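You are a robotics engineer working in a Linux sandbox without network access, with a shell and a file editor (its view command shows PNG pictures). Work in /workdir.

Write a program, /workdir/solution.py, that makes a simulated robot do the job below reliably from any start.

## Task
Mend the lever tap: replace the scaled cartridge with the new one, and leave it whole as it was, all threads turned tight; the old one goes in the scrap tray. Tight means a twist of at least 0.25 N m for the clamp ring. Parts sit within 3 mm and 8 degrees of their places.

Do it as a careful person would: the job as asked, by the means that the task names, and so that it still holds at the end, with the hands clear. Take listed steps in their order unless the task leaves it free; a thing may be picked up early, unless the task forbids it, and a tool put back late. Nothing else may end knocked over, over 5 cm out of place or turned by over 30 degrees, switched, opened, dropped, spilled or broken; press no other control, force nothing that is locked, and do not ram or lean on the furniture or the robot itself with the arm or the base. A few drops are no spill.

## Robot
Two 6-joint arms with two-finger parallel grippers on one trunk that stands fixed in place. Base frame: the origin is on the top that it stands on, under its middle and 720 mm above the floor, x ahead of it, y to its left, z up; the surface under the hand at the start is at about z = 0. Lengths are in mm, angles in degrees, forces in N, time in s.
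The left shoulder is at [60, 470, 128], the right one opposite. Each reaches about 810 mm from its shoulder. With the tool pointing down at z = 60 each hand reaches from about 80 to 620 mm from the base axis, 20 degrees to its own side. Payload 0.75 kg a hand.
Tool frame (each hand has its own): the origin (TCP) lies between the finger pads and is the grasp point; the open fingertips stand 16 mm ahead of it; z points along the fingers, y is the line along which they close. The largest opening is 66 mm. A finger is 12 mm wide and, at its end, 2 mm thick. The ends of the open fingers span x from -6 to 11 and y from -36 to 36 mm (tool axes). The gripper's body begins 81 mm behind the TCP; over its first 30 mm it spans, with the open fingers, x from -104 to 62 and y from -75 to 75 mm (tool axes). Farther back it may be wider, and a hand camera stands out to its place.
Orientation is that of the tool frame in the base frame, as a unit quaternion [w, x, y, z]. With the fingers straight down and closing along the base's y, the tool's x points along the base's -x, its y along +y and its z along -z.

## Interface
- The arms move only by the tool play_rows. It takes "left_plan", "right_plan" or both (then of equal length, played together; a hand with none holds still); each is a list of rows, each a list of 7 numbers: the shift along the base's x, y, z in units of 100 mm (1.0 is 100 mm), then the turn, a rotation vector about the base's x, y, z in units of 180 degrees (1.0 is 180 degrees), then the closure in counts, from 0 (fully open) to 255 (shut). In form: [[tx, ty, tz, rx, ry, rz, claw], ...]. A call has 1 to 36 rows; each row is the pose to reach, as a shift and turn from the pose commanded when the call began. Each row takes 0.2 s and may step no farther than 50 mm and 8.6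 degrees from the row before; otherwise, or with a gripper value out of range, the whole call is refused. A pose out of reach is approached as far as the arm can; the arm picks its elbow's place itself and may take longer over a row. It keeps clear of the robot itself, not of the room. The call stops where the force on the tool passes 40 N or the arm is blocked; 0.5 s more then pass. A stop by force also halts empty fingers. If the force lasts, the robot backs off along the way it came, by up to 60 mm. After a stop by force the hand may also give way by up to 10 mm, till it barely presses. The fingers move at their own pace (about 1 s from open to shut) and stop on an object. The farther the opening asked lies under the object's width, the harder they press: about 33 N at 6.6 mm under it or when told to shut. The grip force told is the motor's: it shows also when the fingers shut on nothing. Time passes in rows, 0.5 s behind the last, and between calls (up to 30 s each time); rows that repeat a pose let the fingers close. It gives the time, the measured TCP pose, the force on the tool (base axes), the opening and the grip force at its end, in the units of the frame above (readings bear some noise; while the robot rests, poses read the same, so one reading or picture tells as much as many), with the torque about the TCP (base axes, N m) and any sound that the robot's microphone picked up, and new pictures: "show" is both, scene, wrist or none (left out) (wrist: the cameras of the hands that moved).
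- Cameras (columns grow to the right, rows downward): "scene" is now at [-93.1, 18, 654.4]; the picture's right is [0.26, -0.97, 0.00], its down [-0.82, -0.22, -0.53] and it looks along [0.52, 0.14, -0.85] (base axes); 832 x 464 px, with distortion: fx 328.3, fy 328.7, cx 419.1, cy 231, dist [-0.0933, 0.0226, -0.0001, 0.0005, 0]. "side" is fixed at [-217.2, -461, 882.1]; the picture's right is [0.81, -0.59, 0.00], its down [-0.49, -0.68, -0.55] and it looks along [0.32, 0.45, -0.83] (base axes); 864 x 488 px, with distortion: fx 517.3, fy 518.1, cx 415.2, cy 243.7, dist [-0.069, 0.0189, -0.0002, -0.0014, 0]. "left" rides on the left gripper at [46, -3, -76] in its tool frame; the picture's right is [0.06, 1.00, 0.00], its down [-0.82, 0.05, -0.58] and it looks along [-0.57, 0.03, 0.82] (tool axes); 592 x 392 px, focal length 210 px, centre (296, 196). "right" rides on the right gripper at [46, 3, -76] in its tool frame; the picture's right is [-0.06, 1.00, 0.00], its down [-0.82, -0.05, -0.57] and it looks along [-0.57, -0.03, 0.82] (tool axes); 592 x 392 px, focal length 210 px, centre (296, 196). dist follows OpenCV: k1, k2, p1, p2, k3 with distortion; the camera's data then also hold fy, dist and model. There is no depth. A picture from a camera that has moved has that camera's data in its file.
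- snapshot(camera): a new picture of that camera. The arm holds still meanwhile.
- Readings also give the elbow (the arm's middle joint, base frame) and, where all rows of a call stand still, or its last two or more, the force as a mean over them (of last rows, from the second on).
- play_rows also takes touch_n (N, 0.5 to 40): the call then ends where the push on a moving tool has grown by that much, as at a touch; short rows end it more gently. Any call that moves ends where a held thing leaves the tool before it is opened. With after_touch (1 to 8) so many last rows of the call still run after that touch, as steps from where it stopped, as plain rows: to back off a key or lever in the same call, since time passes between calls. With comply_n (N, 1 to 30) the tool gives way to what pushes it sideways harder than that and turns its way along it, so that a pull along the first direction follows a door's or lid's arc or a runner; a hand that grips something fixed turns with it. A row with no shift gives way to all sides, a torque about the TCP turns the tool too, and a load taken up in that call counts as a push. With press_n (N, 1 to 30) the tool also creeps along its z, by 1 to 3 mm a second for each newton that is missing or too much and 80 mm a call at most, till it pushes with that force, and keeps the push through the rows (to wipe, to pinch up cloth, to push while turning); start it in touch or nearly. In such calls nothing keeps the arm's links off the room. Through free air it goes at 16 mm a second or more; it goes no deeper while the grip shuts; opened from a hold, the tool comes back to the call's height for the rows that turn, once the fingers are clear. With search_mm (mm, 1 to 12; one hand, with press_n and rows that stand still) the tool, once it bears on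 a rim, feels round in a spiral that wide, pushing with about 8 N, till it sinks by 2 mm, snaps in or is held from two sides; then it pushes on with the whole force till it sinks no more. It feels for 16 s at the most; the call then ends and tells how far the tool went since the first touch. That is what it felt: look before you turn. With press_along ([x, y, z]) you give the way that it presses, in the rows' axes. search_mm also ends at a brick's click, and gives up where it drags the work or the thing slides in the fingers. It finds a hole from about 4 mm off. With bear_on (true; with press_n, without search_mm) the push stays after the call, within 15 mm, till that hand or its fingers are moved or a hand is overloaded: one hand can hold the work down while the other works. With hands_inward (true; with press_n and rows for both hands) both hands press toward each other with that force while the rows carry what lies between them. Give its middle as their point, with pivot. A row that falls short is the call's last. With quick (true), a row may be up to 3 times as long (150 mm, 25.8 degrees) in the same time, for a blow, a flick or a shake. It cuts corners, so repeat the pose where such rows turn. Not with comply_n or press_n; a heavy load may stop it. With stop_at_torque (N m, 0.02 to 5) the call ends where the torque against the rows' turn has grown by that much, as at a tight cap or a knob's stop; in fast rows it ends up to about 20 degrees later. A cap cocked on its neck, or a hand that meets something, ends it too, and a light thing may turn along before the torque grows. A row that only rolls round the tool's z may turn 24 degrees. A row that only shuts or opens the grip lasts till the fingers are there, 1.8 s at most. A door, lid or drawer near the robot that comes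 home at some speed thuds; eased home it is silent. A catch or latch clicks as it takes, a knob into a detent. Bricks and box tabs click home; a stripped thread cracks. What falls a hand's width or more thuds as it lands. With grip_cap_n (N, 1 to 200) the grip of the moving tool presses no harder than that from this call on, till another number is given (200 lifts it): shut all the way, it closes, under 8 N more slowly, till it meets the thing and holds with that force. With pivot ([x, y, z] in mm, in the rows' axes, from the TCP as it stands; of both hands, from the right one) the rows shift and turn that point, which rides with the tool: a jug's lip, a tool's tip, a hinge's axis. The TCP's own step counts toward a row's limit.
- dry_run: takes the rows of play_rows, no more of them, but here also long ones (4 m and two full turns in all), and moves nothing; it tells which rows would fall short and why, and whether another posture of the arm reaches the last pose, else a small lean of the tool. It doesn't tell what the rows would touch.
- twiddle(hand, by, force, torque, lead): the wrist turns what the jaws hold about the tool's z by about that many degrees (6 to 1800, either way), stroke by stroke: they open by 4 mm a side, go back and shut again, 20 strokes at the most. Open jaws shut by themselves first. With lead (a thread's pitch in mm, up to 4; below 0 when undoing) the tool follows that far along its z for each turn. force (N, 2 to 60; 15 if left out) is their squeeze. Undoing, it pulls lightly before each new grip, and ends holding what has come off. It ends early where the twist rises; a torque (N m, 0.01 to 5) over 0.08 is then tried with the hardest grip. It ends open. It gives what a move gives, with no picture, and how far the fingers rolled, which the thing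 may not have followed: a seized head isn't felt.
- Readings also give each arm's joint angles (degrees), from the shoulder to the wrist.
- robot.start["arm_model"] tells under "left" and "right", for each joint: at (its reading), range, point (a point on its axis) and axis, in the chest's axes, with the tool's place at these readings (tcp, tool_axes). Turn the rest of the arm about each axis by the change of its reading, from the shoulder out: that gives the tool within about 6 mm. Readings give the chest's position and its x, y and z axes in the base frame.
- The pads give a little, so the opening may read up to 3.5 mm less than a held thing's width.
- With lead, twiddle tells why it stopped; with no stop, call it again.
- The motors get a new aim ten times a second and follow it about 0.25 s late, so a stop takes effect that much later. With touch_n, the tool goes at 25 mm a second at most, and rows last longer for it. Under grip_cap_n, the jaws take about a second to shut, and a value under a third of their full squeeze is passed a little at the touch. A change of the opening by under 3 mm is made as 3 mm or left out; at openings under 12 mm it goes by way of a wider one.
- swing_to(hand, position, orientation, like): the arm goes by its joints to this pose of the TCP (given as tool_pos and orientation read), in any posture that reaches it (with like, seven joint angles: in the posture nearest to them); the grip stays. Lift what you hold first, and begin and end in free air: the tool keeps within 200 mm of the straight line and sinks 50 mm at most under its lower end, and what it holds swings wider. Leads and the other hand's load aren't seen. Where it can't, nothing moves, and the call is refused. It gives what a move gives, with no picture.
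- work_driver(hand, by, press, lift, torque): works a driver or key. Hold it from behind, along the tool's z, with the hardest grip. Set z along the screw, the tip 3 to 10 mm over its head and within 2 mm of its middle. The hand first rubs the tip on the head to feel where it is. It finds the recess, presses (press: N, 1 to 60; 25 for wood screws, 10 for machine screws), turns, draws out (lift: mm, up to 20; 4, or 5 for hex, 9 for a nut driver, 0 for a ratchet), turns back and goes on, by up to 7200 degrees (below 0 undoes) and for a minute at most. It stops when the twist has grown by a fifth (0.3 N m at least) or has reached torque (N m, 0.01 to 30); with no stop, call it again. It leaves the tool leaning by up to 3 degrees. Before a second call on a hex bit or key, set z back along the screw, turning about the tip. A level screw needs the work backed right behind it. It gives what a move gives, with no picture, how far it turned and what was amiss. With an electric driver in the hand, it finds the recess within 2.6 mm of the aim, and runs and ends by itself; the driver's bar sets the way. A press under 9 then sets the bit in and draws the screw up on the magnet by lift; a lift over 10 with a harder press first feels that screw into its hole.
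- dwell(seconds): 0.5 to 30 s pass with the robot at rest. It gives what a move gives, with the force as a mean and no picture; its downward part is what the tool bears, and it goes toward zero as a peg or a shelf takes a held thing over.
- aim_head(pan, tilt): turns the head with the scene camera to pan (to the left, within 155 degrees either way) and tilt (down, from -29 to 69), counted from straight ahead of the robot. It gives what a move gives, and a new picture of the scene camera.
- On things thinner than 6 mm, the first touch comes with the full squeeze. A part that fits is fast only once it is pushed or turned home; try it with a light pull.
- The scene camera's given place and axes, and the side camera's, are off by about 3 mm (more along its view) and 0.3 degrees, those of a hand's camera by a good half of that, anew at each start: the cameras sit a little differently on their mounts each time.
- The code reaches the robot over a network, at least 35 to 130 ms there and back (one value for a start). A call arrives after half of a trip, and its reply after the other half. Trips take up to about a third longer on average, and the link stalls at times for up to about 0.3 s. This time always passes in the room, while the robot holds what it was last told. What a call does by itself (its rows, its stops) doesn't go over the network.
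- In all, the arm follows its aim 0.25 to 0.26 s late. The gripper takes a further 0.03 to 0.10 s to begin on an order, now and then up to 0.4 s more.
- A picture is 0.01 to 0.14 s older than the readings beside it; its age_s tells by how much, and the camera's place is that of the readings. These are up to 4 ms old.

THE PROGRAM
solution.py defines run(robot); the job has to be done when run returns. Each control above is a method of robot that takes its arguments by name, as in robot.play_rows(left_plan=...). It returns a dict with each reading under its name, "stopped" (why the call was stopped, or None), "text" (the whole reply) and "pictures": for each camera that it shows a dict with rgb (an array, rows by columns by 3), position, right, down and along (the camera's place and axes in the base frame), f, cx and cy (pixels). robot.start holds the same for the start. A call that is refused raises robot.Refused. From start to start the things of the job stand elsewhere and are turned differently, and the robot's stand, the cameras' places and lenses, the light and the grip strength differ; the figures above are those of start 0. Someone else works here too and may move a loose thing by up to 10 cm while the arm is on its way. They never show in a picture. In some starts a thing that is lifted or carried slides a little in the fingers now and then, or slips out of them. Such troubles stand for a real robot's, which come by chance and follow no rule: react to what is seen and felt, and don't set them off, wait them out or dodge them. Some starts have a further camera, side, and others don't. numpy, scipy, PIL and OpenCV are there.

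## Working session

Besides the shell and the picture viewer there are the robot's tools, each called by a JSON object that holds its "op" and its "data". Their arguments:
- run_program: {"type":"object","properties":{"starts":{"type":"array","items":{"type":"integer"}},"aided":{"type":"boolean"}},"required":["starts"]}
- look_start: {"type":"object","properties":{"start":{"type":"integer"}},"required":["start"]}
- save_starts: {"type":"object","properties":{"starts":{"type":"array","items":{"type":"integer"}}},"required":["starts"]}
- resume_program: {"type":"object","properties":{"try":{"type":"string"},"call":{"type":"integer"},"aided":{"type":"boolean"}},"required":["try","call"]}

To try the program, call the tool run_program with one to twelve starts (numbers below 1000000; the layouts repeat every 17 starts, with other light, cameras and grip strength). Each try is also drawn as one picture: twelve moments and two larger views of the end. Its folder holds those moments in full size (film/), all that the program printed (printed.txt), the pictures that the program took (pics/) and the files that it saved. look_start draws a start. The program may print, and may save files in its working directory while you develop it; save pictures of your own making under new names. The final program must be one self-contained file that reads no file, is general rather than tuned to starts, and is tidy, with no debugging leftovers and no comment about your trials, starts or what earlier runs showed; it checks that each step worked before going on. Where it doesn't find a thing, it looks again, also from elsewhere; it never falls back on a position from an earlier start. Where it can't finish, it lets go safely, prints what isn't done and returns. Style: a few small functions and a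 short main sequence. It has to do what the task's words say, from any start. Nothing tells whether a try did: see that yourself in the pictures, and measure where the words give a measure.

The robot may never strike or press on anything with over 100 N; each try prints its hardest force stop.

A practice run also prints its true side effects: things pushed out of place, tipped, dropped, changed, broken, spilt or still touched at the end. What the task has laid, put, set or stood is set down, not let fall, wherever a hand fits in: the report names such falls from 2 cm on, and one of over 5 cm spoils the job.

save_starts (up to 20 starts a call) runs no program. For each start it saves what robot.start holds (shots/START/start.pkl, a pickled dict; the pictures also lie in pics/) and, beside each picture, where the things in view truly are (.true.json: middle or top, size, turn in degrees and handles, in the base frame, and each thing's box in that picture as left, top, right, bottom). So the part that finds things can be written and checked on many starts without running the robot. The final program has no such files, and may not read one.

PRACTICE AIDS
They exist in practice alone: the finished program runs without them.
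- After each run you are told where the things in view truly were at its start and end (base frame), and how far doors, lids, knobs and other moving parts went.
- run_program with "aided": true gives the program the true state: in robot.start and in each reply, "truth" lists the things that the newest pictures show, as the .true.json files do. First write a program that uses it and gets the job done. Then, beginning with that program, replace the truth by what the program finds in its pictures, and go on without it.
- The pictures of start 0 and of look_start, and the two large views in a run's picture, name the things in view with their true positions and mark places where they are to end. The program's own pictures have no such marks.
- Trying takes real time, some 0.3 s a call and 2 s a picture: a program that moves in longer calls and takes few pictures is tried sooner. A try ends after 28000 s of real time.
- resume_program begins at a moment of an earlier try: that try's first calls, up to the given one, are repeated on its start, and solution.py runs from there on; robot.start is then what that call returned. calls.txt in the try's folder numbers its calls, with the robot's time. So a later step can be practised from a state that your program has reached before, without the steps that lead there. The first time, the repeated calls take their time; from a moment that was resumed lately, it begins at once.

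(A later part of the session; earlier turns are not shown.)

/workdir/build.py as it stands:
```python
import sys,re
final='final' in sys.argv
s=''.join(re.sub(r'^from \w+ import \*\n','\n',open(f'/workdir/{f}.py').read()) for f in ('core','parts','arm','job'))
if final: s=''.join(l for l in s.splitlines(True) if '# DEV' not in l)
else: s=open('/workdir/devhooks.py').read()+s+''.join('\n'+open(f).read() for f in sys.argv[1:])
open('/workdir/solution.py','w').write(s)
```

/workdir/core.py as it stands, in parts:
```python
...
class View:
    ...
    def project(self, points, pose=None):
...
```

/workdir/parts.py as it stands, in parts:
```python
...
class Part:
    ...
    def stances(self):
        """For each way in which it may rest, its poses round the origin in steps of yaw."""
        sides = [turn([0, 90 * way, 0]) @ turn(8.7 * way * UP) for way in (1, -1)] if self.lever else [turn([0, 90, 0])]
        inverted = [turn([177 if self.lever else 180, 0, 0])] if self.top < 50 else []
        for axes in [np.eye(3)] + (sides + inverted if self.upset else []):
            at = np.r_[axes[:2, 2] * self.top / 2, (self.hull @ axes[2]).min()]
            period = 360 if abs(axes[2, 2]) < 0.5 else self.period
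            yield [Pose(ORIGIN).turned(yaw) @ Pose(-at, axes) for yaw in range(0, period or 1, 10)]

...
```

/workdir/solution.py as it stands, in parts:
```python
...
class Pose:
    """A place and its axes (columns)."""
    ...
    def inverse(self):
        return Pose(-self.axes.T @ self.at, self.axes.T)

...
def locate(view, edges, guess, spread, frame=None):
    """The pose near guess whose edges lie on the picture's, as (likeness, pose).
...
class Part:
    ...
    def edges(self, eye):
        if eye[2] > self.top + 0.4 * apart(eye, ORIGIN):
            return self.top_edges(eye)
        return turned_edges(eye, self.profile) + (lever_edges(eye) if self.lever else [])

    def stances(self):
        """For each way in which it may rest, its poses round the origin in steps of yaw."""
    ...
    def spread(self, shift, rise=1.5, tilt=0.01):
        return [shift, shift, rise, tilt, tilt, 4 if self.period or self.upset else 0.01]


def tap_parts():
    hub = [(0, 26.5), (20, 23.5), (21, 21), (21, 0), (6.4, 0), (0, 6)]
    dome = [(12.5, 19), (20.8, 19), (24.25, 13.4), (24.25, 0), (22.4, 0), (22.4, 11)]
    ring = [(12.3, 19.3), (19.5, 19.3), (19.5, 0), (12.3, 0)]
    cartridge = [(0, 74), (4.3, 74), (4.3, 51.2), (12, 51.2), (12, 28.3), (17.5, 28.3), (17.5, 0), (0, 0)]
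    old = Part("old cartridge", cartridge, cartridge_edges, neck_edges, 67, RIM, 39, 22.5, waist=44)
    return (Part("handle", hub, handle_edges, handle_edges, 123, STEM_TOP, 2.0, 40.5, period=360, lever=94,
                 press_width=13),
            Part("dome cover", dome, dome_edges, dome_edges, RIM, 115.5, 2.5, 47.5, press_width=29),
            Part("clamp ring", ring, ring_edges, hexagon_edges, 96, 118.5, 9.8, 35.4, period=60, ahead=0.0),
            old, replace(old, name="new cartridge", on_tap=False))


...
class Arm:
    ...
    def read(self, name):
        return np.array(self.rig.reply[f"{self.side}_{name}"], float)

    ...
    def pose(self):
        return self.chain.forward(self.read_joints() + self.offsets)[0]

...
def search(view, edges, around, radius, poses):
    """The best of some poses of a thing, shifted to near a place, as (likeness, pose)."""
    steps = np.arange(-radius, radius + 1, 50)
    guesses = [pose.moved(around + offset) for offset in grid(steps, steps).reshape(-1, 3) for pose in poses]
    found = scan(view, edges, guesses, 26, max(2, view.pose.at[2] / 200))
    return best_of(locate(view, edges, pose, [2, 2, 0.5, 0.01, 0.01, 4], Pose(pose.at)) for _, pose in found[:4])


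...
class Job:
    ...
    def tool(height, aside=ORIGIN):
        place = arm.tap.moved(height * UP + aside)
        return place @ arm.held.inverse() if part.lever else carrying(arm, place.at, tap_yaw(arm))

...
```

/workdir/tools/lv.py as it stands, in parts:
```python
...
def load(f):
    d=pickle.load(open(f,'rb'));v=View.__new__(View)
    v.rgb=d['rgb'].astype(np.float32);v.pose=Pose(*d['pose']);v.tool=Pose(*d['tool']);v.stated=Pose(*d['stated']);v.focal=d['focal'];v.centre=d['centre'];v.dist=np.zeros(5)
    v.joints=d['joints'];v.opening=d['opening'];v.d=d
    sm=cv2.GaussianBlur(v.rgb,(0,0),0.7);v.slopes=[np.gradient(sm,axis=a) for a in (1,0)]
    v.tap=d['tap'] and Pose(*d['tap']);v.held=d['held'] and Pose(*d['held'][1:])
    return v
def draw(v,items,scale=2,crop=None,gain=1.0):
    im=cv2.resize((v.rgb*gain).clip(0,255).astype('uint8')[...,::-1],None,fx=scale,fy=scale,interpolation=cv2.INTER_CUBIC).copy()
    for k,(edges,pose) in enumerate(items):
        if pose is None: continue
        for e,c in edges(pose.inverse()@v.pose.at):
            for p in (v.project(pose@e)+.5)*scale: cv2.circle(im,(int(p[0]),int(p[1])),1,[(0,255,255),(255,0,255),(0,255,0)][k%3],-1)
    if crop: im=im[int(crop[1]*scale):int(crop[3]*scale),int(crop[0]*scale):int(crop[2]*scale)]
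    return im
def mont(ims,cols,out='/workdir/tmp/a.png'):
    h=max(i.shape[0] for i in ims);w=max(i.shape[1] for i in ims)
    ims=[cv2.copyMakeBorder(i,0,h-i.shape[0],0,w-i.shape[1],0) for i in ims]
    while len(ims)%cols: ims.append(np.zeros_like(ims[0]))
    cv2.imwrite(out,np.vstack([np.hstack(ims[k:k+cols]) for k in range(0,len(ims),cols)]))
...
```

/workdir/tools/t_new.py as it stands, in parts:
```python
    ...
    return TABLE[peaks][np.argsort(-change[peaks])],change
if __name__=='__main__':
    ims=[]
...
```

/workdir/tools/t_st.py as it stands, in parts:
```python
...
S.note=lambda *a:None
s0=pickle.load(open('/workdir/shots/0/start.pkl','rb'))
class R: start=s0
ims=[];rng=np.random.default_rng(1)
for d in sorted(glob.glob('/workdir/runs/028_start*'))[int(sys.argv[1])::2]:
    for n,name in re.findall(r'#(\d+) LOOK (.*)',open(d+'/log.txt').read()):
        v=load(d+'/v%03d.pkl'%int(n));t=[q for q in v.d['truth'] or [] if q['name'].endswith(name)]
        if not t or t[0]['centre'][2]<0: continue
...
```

View /workdir/tmp/a1.png

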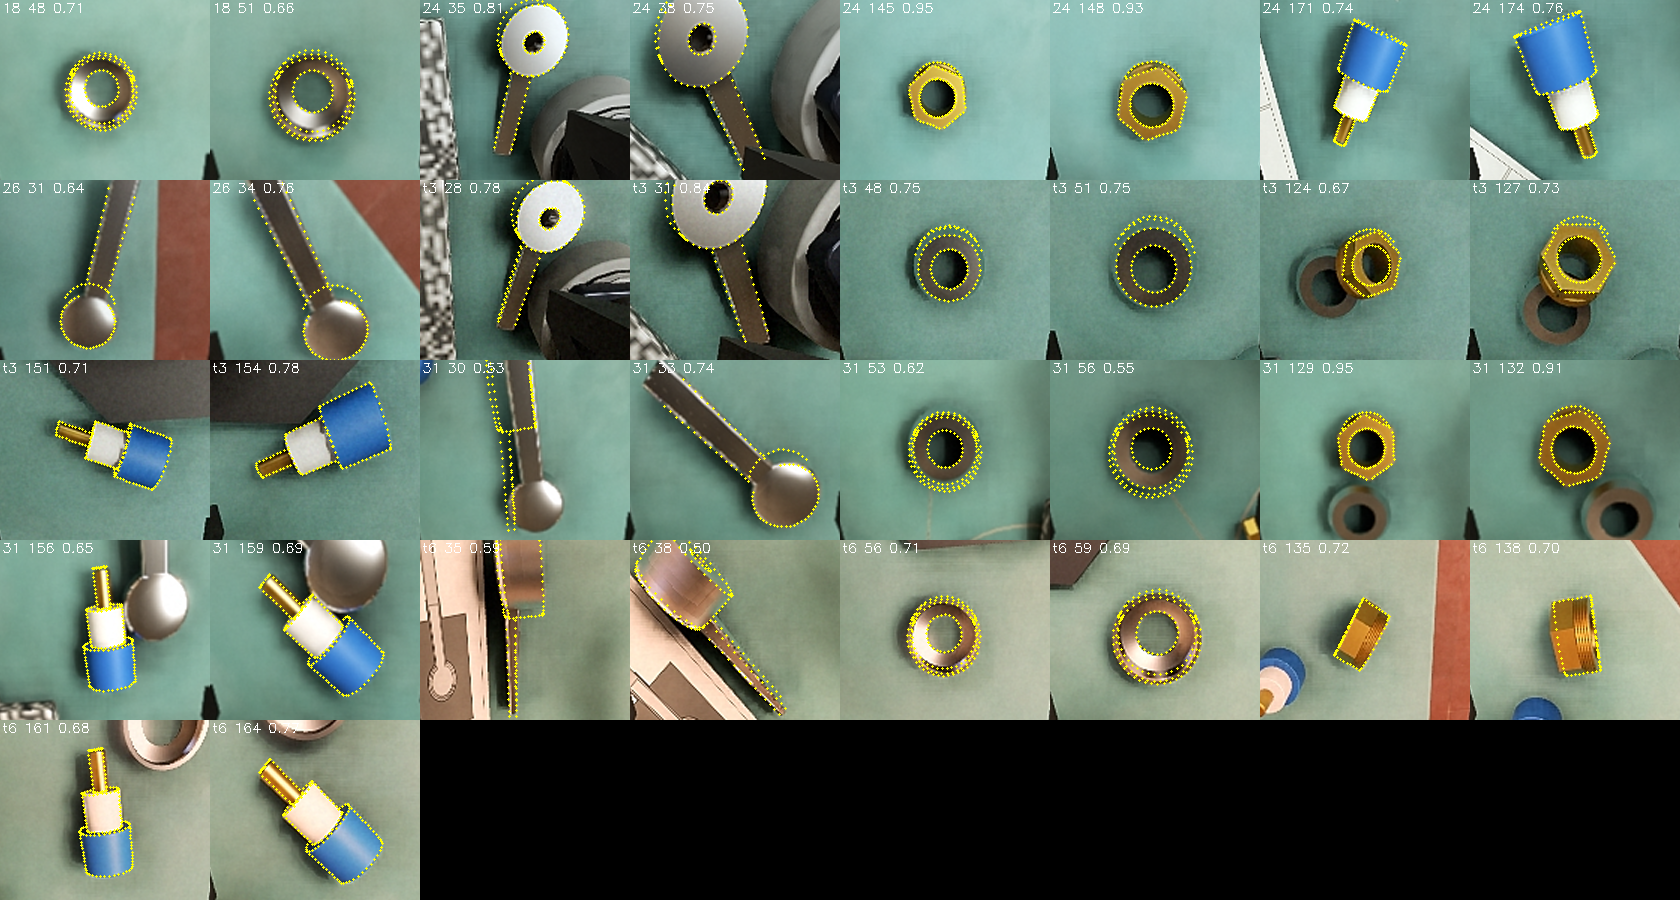

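View /workdir/tmp/a0.png

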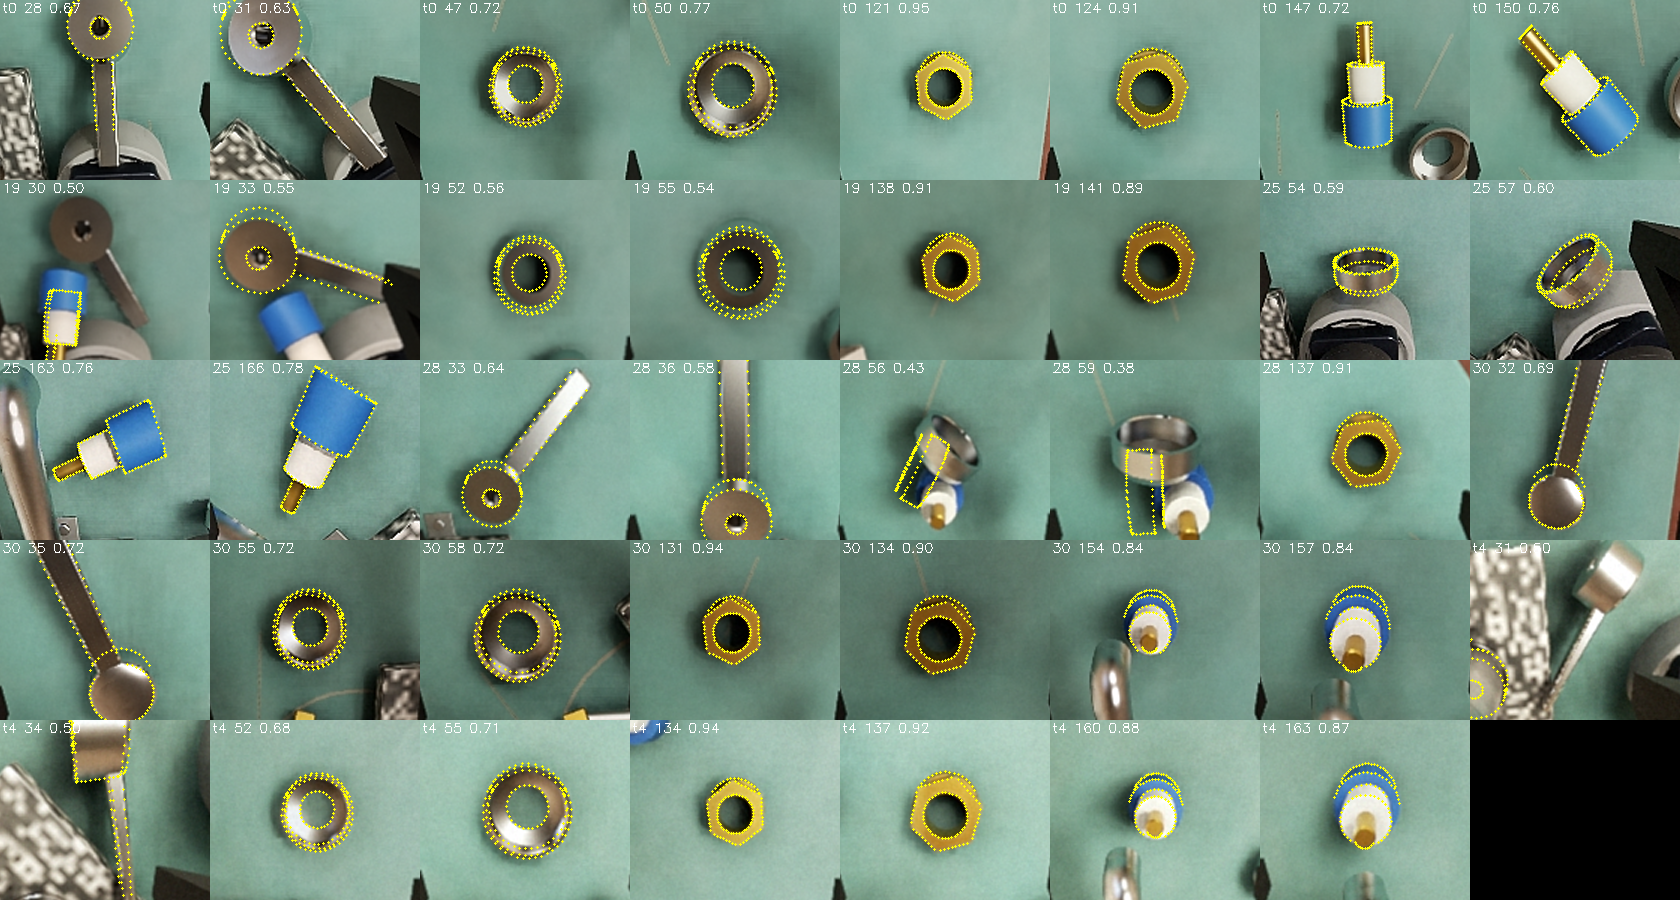

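```bash
cd /workdir/tools && cat > t_st2.py <<'EOF'
from lv import *
import solution as S, glob,re,time
S.note=lambda *a:None
s0=pickle.load(open('/workdir/shots/0/start.pkl','rb'))
class R: start=s0
def cases():
    for d in sorted(glob.glob('/workdir/runs/028_start*')):
        for n,name in re.findall(r'#(\d+) LOOK (.*)',open(d+'/log.txt').read()):
            f=d+'/v%03d.pkl'%int(n);t=[q for q in pickle.load(open(f,'rb'))['truth'] or [] if q['name'].endswith(name)]
            if t and t[0]['centre'][2]>0: yield f,name,np.array(t[0]['centre'],float),t[0]['tilt']
    for d in sorted(glob.glob('/workdir/runs/029_start*')):
        for n,name,sc,at in re.findall(r'#(\d+) sight (\w+(?: \w+)?) (\S+) \[(.*?)\]',open(d+'/log.txt').read()):
            if float(sc)>.56 and name in('handle','dome cover'): yield d+'/v%03d.pkl'%int(n),name,np.array(at.split(),float),177 if name=='handle' and '33' in d else 0
if __name__=='__main__':
  out=[]
  for f,name,c,tilt in [c for c in cases() if c[1] in ('handle','dome cover')][int(sys.argv[1])::2]:
    v=load(f);part=[p for p in tap_parts() if p.name==name][0];part.upset=True;row=[]
    for poses in part.stances():
        sc,part.pose=search(v,part.edges,c*[1,1,0],25,poses)
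        s2,p=locate(v,part.edges,part.pose,part.spread(2),Pose(part.pose@part.spine[0]))
        row.append((sc,s2,p.at,p.axes))
    out.append((f,name,c,tilt,row))
    print(name,tilt,f[14:],'z%d'%v.tool.at[2],' | '.join('%.2f %.2f z%+.0f n%d'%(a,b,(Pose(at,ax)@part.hull)[:,2].min(),sum(len(e) for e,_ in part.edges(Pose(at,ax).inverse()@v.pose.at))) for a,b,at,ax in row),flush=True)
  pickle.dump(out,open(f'/workdir/tmp/st{sys.argv[1]}.pkl','wb'))
EOF
(OMP_NUM_THREADS=1 python3 t_st2.py 0 > ../tmp/s0.txt 2>&1 & OMP_NUM_THREADS=1 python3 t_st2.py 1 > ../tmp/s1.txt 2>&1; wait); sort ../tmp/s0.txt ../tmp/s1.txt | sed 's/_start//; s/.pkl//; s/dome cover/D/; s/handle/H/' | awk 'NR%2==0 || $2!=0'
```

```text
D 0 02819/v055 z124 0.66 0.65 z+0 n102 | 0.23 0.22 z-0 n116 | 0.53 0.54 z-3 n166
D 0 0283/v051 z124 0.75 0.75 z+0 n102 | 0.24 0.24 z+0 n131 | 0.55 0.55 z-0 n166
D 0 02831/v056 z128 0.73 0.73 z-1 n102 | 0.23 0.22 z-0 n131 | 0.61 0.57 z-1 n166
D 0 02925/v333 z123 0.73 0.74 z+3 n102 | 0.23 0.24 z-0 n128 | 0.47 0.47 z-0 n166
D 0 02933/v335 z128 0.72 0.72 z-1 n102 | 0.24 0.22 z+0 n97 | 0.52 0.52 z+0 n166
D 0 02939/v285 z127 0.82 0.82 z+1 n102 | 0.29 0.29 z+1 n92 | 0.53 0.53 z-1 n166
D 0 02942/v310 z123 0.71 0.70 z+1 n102 | 0.24 0.22 z-0 n105 | 0.46 0.46 z-1 n166
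D 0 02943/v354 z123 0.76 0.76 z-1 n102 | 0.24 0.18 z-0 n96 | 0.56 0.55 z+0 n165
D 0 02944/v376 z124 0.73 0.73 z+1 n102 | 0.27 0.27 z-0 n129 | 0.44 0.41 z+1 n165
D 0 02945/v319 z125 0.67 0.67 z-2 n102 | 0.22 0.21 z+0 n130 | 0.45 0.45 z+1 n167
D 0 02947/v292 z128 0.75 0.75 z+0 n102 | 0.23 0.22 z+0 n129 | 0.51 0.50 z-2 n167
D 0 02948/v294 z127 0.77 0.76 z+0 n102 | 0.30 0.26 z+0 n100 | 0.55 0.53 z-3 n166
D 0 02949/v303 z123 0.67 0.69 z-4 n102 | 0.21 0.21 z+0 n128 | 0.50 0.48 z+1 n167
D 102 02828/v056 z175 0.28 0.28 z+0 n102 | 0.44 0.45 z+0 n131 | 0.32 0.32 z-0 n167
D 102 02828/v059 z124 0.25 0.24 z-1 n102 | 0.34 0.31 z+0 n128 | 0.34 0.31 z-0 n165
D 180 0280/v047 z171 0.57 0.56 z+1 n102 | 0.30 0.30 z-0 n129 | 0.72 0.72 z+0 n167
D 180 0280/v050 z123 0.58 0.60 z+1 n102 | 0.23 0.24 z-0 n128 | 0.76 0.77 z+0 n166
D 180 02818/v048 z170 0.55 0.57 z-2 n102 | 0.33 0.34 z-1 n128 | 0.71 0.71 z-1 n167
D 180 02818/v051 z126 0.51 0.52 z+1 n102 | 0.30 0.30 z-1 n135 | 0.65 0.65 z+0 n166
D 180 02830/v055 z167 0.48 0.51 z+4 n102 | 0.37 0.35 z+0 n129 | 0.72 0.71 z+1 n167
D 180 02830/v058 z127 0.60 0.59 z-1 n102 | 0.27 0.26 z-1 n129 | 0.75 0.71 z+1 n166
D 180 0284/v052 z173 0.54 0.53 z-2 n102 | 0.31 0.28 z-1 n127 | 0.66 0.68 z-0 n166
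D 180 0284/v055 z123 0.56 0.55 z-0 n102 | 0.26 0.24 z-0 n131 | 0.70 0.71 z+0 n166
D 180 0286/v056 z172 0.57 0.64 z-4 n102 | 0.53 0.53 z-0 n130 | 0.72 0.71 z+2 n166
D 180 0286/v059 z125 0.55 0.58 z-2 n102 | 0.32 0.30 z+1 n92 | 0.69 0.69 z+2 n165
D 90 02825/v054 z171 0.26 0.26 z+0 n102 | 0.58 0.59 z+1 n139 | 0.33 0.33 z-1 n163
D 90 02825/v057 z125 0.29 0.30 z+0 n102 | 0.60 0.59 z+1 n142 | 0.32 0.33 z-1 n163
H 0 02826/v031 z169 0.66 0.64 z+1 n88 | 0.38 0.38 z-0 n152 | 0.47 0.44 z-0 n152 | 0.49 0.47 z-1 n117
H 0 02830/v032 z170 0.68 0.69 z+1 n88 | 0.36 0.36 z-1 n118 | 0.41 0.40 z+1 n117 | 0.43 0.43 z-0 n117
H 0 02831/v030 z172 0.64 0.66 z+2 n88 | 0.43 0.42 z+0 n152 | 0.54 0.53 z-0 n152 | 0.44 0.44 z+1 n116
H 0 02925/v031 z63 0.59 0.60 z-1 n88 | 0.29 0.28 z-0 n150 | 0.28 0.28 z-0 n149 | 0.44 0.43 z+0 n113
H 0 02939/v031 z63 0.59 0.58 z+1 n88 | 0.32 0.32 z-1 n149 | 0.35 0.27 z+1 n119 | 0.35 0.35 z-1 n114
H 0 02942/v030 z126 0.62 0.62 z+0 n88 | 0.28 0.27 z+1 n116 | 0.25 0.26 z-0 n127 | 0.36 0.37 z-0 n84
H 0 02943/v029 z63 0.60 0.60 z-1 n88 | 0.30 0.30 z-1 n151 | 0.29 0.30 z-0 n149 | 0.41 0.42 z+1 n113
H 0 02944/v028 z62 0.65 0.65 z-1 n88 | 0.30 0.30 z-0 n149 | 0.30 0.31 z-0 n149 | 0.44 0.44 z+0 n114
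H 0 02944/v454 z172 0.67 0.67 z-2 n88 | 0.38 0.39 z+1 n118 | 0.35 0.35 z+1 n117 | 0.49 0.49 z+0 n112
H 0 02945/v370 z127 0.66 0.64 z+1 n88 | 0.37 0.35 z+0 n143 | 0.37 0.39 z+0 n128 | 0.49 0.49 z-1 n112
H 0 02945/v398 z63 0.60 0.65 z-3 n88 | 0.30 0.31 z-0 n116 | 0.35 0.36 z-1 n151 | 0.27 0.28 z-1 n140
H 0 02946/v075 z167 0.70 0.67 z+0 n88 | 0.41 0.41 z-1 n121 | 0.38 0.36 z-0 n118 | 0.47 0.44 z+0 n126
H 0 02946/v193 z170 0.69 0.69 z+1 n88 | 0.41 0.41 z-0 n121 | 0.32 0.30 z-0 n150 | 0.45 0.45 z+1 n126
H 0 02947/v346 z127 0.65 0.64 z+1 n88 | 0.39 0.37 z+2 n147 | 0.39 0.41 z+1 n137 | 0.50 0.51 z-2 n111
H 0 02948/v345 z124 0.65 0.64 z+1 n88 | 0.44 0.46 z+1 n151 | 0.53 0.52 z+0 n152 | 0.51 0.52 z-1 n113
H 0 02949/v353 z124 0.67 0.66 z-1 n88 | 0.33 0.34 z+1 n116 | 0.38 0.35 z+1 n134 | 0.49 0.50 z-2 n112
H 149 0280/v028 z169 0.62 0.62 z-1 n88 | 0.40 0.40 z+0 n152 | 0.38 0.37 z+1 n120 | 0.62 0.67 z-3 n116
H 149 0280/v031 z126 0.66 0.64 z+3 n88 | 0.40 0.40 z+0 n123 | 0.35 0.34 z-0 n151 | 0.44 0.45 z-2 n113
H 177 02819/v030 z171 0.59 0.62 z+1 n88 | 0.43 0.43 z-0 n121 | 0.50 0.50 z-0 n152 | 0.54 0.56 z-2 n117
H 177 02819/v033 z126 0.53 0.54 z+1 n88 | 0.41 0.43 z-1 n120 | 0.39 0.39 z+0 n151 | 0.55 0.55 z+0 n131
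H 177 02824/v035 z170 0.61 0.61 z+0 n88 | 0.34 0.33 z+1 n151 | 0.39 0.39 z+0 n128 | 0.78 0.81 z-4 n117
H 177 02824/v038 z124 0.49 0.49 z+0 n88 | 0.37 0.37 z+0 n152 | 0.45 0.46 z+0 n120 | 0.52 0.75 z-6 n114
H 177 02828/v033 z173 0.64 0.63 z+1 n88 | 0.34 0.34 z+1 n151 | 0.38 0.36 z+0 n126 | 0.60 0.63 z-3 n117
H 177 02828/v036 z123 0.56 0.55 z+1 n88 | 0.39 0.40 z+2 n116 | 0.44 0.45 z-1 n115 | 0.55 0.58 z-3 n122
H 177 0283/v028 z170 0.59 0.58 z-1 n88 | 0.31 0.31 z-0 n117 | 0.32 0.33 z-0 n117 | 0.75 0.78 z-4 n131
H 177 0283/v031 z122 0.45 0.46 z-1 n88 | 0.32 0.33 z+1 n88 | 0.38 0.38 z-1 n152 | 0.64 0.84 z-6 n115
H 177 02933/v038 z168 0.56 0.58 z+1 n88 | 0.33 0.30 z+0 n134 | 0.32 0.32 z-0 n149 | 0.54 0.53 z-1 n142
H 177 02933/v379 z127 0.60 0.68 z+2 n88 | 0.40 0.39 z+0 n119 | 0.38 0.38 z-1 n117 | 0.60 0.61 z-1 n84
H 177 02933/v402 z171 0.62 0.62 z+0 n88 | 0.29 0.29 z+0 n88 | 0.34 0.34 z-0 n149 | 0.60 0.60 z-1 n141
H 177 02933/v422 z171 0.60 0.60 z+1 n88 | 0.33 0.31 z+2 n134 | 0.35 0.35 z-0 n150 | 0.59 0.61 z-2 n141
H 177 02933/v439 z170 0.62 0.62 z+1 n88 | 0.38 0.40 z-1 n134 | 0.33 0.33 z-0 n149 | 0.52 0.53 z-1 n142
H 177 02933/v504 z169 0.60 0.60 z-0 n88 | 0.31 0.30 z+1 n134 | 0.33 0.33 z+0 n150 | 0.59 0.59 z-2 n141
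H 90 0284/v031 z171 0.44 0.45 z-1 n88 | 0.46 0.47 z-0 n151 | 0.38 0.38 z+0 n121 | 0.40 0.41 z+0 n116
H 90 0284/v034 z125 0.47 0.48 z-0 n88 | 0.50 0.50 z-0 n151 | 0.38 0.38 z-0 n151 | 0.41 0.41 z+1 n113
H 90 0286/v035 z169 0.43 0.43 z-1 n88 | 0.55 0.56 z+0 n151 | 0.63 0.63 z+1 n118 | 0.40 0.41 z+1 n109
H 90 0286/v038 z124 0.51 0.47 z-0 n88 | 0.39 0.39 z+1 n134 | 0.51 0.50 z+2 n150 | 0.37 0.38 z-0 n139
```

```bash
cd /workdir && sed -i 's/turn(\[177 if self.lever else 180/turn([183 if self.lever else 180/' parts.py && python3 build.py && cd tools && sed -i "s/if c\[1\] in ('handle','dome cover')\]/if c[1] in ('handle',) and (c[3] or hash(c[0])%3==0)]/" t_st2.py && (PYTHONHASHSEED=1 OMP_NUM_THREADS=1 python3 t_st2.py 0 > ../tmp/s0.txt 2>&1 & PYTHONHASHSEED=1 OMP_NUM_THREADS=1 python3 t_st2.py 1 > ../tmp/s1.txt 2>&1; wait); sort ../tmp/s0.txt ../tmp/s1.txt | sed 's/_start//; s/.pkl//; s/dome cover/D/; s/handle/H/'
cat > q.py <<'EOF'
from lv import *
out=sorted(sum((pickle.load(open(f'/workdir/tmp/st{k}.pkl','rb')) for k in (0,1)),[]),key=lambda o:(o[3],o[0]))
ims=[];part=tap_parts()[0]
for f,name,c,tilt,row in out:
    if not tilt: continue
    v=load(f);k=3 if tilt>120 else 1+int(row[2][1]>row[1][1]);p=Pose(*row[k][2:])
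    px=v.project(p@[0,-25,15]).astype(int).clip([75,70],[515,320]);ims.append(draw(v,[(part.edges,p)],1.7,(px[0]-75,px[1]-70,px[0]+75,px[1]+70)))
mont(ims,5)
EOF
python3 q.py
```

```text
H 0 02826/v034 z125 0.77 0.76 z+0 n88 | 0.43 0.43 z-1 n117 | 0.48 0.47 z+0 n151 | 0.47 0.47 z-0 n125
H 0 02830/v035 z125 0.73 0.72 z+1 n88 | 0.31 0.32 z-0 n152 | 0.41 0.41 z-0 n151 | 0.50 0.52 z-3 n124
H 0 02831/v030 z172 0.64 0.66 z+2 n88 | 0.43 0.42 z+0 n152 | 0.54 0.53 z-0 n152 | 0.41 0.41 z-1 n124
H 0 02942/v030 z126 0.62 0.62 z+0 n88 | 0.28 0.27 z+1 n116 | 0.25 0.26 z-0 n127 | 0.41 0.43 z-1 n113
H 0 02942/v359 z128 0.64 0.64 z+1 n88 | 0.44 0.42 z-1 n145 | 0.49 0.47 z-0 n146 | 0.48 0.48 z-1 n116
H 0 02944/v454 z172 0.67 0.67 z-2 n88 | 0.38 0.39 z+1 n118 | 0.35 0.35 z+1 n117 | 0.47 0.48 z-1 n116
H 0 02945/v035 z61 0.57 0.59 z-0 n88 | 0.28 0.28 z-0 n149 | 0.29 0.29 z+0 n149 | 0.40 0.40 z+2 n116
H 0 02945/v370 z127 0.66 0.64 z+1 n88 | 0.37 0.35 z+0 n143 | 0.37 0.39 z+0 n128 | 0.46 0.46 z-0 n116
H 0 02945/v379 z169 0.66 0.68 z+2 n88 | 0.34 0.34 z+0 n121 | 0.35 0.37 z-1 n117 | 0.49 0.51 z-2 n117
H 0 02945/v404 z124 0.62 0.61 z+1 n88 | 0.30 0.27 z+0 n119 | 0.29 0.29 z+0 n151 | 0.40 0.39 z+0 n116
H 0 02946/v075 z167 0.70 0.67 z+0 n88 | 0.41 0.41 z-1 n121 | 0.38 0.36 z-0 n118 | 0.53 0.54 z-2 n128
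H 0 02946/v193 z170 0.69 0.69 z+1 n88 | 0.41 0.41 z-0 n121 | 0.32 0.30 z-0 n150 | 0.55 0.56 z-3 n128
H 0 02948/v026 z63 0.65 0.66 z-1 n88 | 0.35 0.35 z+1 n149 | 0.41 0.44 z+2 n151 | 0.43 0.46 z+2 n121
H 149 0280/v028 z169 0.62 0.62 z-1 n88 | 0.40 0.40 z+0 n152 | 0.38 0.37 z+1 n120 | 0.74 0.74 z-0 n113
H 149 0280/v031 z126 0.66 0.64 z+3 n88 | 0.40 0.40 z+0 n123 | 0.35 0.34 z-0 n151 | 0.63 0.59 z-3 n114
H 177 02819/v030 z171 0.59 0.62 z+1 n88 | 0.43 0.43 z-0 n121 | 0.50 0.50 z-0 n152 | 0.61 0.64 z-1 n115
H 177 02819/v033 z126 0.53 0.54 z+1 n88 | 0.41 0.43 z-1 n120 | 0.39 0.39 z+0 n151 | 0.54 0.54 z-2 n116
H 177 02824/v035 z170 0.61 0.61 z+0 n88 | 0.34 0.33 z+1 n151 | 0.39 0.39 z+0 n128 | 0.85 0.86 z+1 n116
H 177 02824/v038 z124 0.49 0.49 z+0 n88 | 0.37 0.37 z+0 n152 | 0.45 0.46 z+0 n120 | 0.66 0.66 z-0 n109
H 177 02828/v033 z173 0.64 0.63 z+1 n88 | 0.34 0.34 z+1 n151 | 0.38 0.36 z+0 n126 | 0.67 0.67 z-2 n123
H 177 02828/v036 z123 0.56 0.55 z+1 n88 | 0.39 0.40 z+2 n116 | 0.44 0.45 z-1 n115 | 0.59 0.60 z-1 n126
H 177 0283/v028 z170 0.59 0.58 z-1 n88 | 0.31 0.31 z-0 n117 | 0.32 0.33 z-0 n117 | 0.84 0.83 z+0 n131
H 177 0283/v031 z122 0.45 0.46 z-1 n88 | 0.32 0.33 z+1 n88 | 0.38 0.38 z-1 n152 | 0.86 0.86 z+0 n114
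H 177 02933/v038 z168 0.56 0.58 z+1 n88 | 0.33 0.30 z+0 n134 | 0.32 0.32 z-0 n149 | 0.53 0.53 z-2 n141
H 177 02933/v379 z127 0.60 0.68 z+2 n88 | 0.40 0.39 z+0 n119 | 0.38 0.38 z-1 n117 | 0.60 0.58 z-2 n111
H 177 02933/v402 z171 0.62 0.62 z+0 n88 | 0.29 0.29 z+0 n88 | 0.34 0.34 z-0 n149 | 0.62 0.63 z-2 n139
H 177 02933/v422 z171 0.60 0.60 z+1 n88 | 0.33 0.31 z+2 n134 | 0.35 0.35 z-0 n150 | 0.63 0.63 z-2 n139
H 177 02933/v439 z170 0.62 0.62 z+1 n88 | 0.38 0.40 z-1 n134 | 0.33 0.33 z-0 n149 | 0.52 0.53 z-2 n141
H 177 02933/v504 z169 0.60 0.60 z-0 n88 | 0.31 0.30 z+1 n134 | 0.33 0.33 z+0 n150 | 0.61 0.61 z-2 n139
H 90 0284/v031 z171 0.44 0.45 z-1 n88 | 0.46 0.47 z-0 n151 | 0.38 0.38 z+0 n121 | 0.42 0.41 z-0 n116
H 90 0284/v034 z125 0.47 0.48 z-0 n88 | 0.50 0.50 z-0 n151 | 0.38 0.38 z-0 n151 | 0.34 0.34 z-0 n84
H 90 0286/v035 z169 0.43 0.43 z-1 n88 | 0.55 0.56 z+0 n151 | 0.63 0.63 z+1 n118 | 0.38 0.40 z+0 n84
H 90 0286/v038 z124 0.51 0.47 z-0 n88 | 0.39 0.39 z+1 n134 | 0.51 0.50 z+2 n150 | 0.33 0.34 z+0 n115
```

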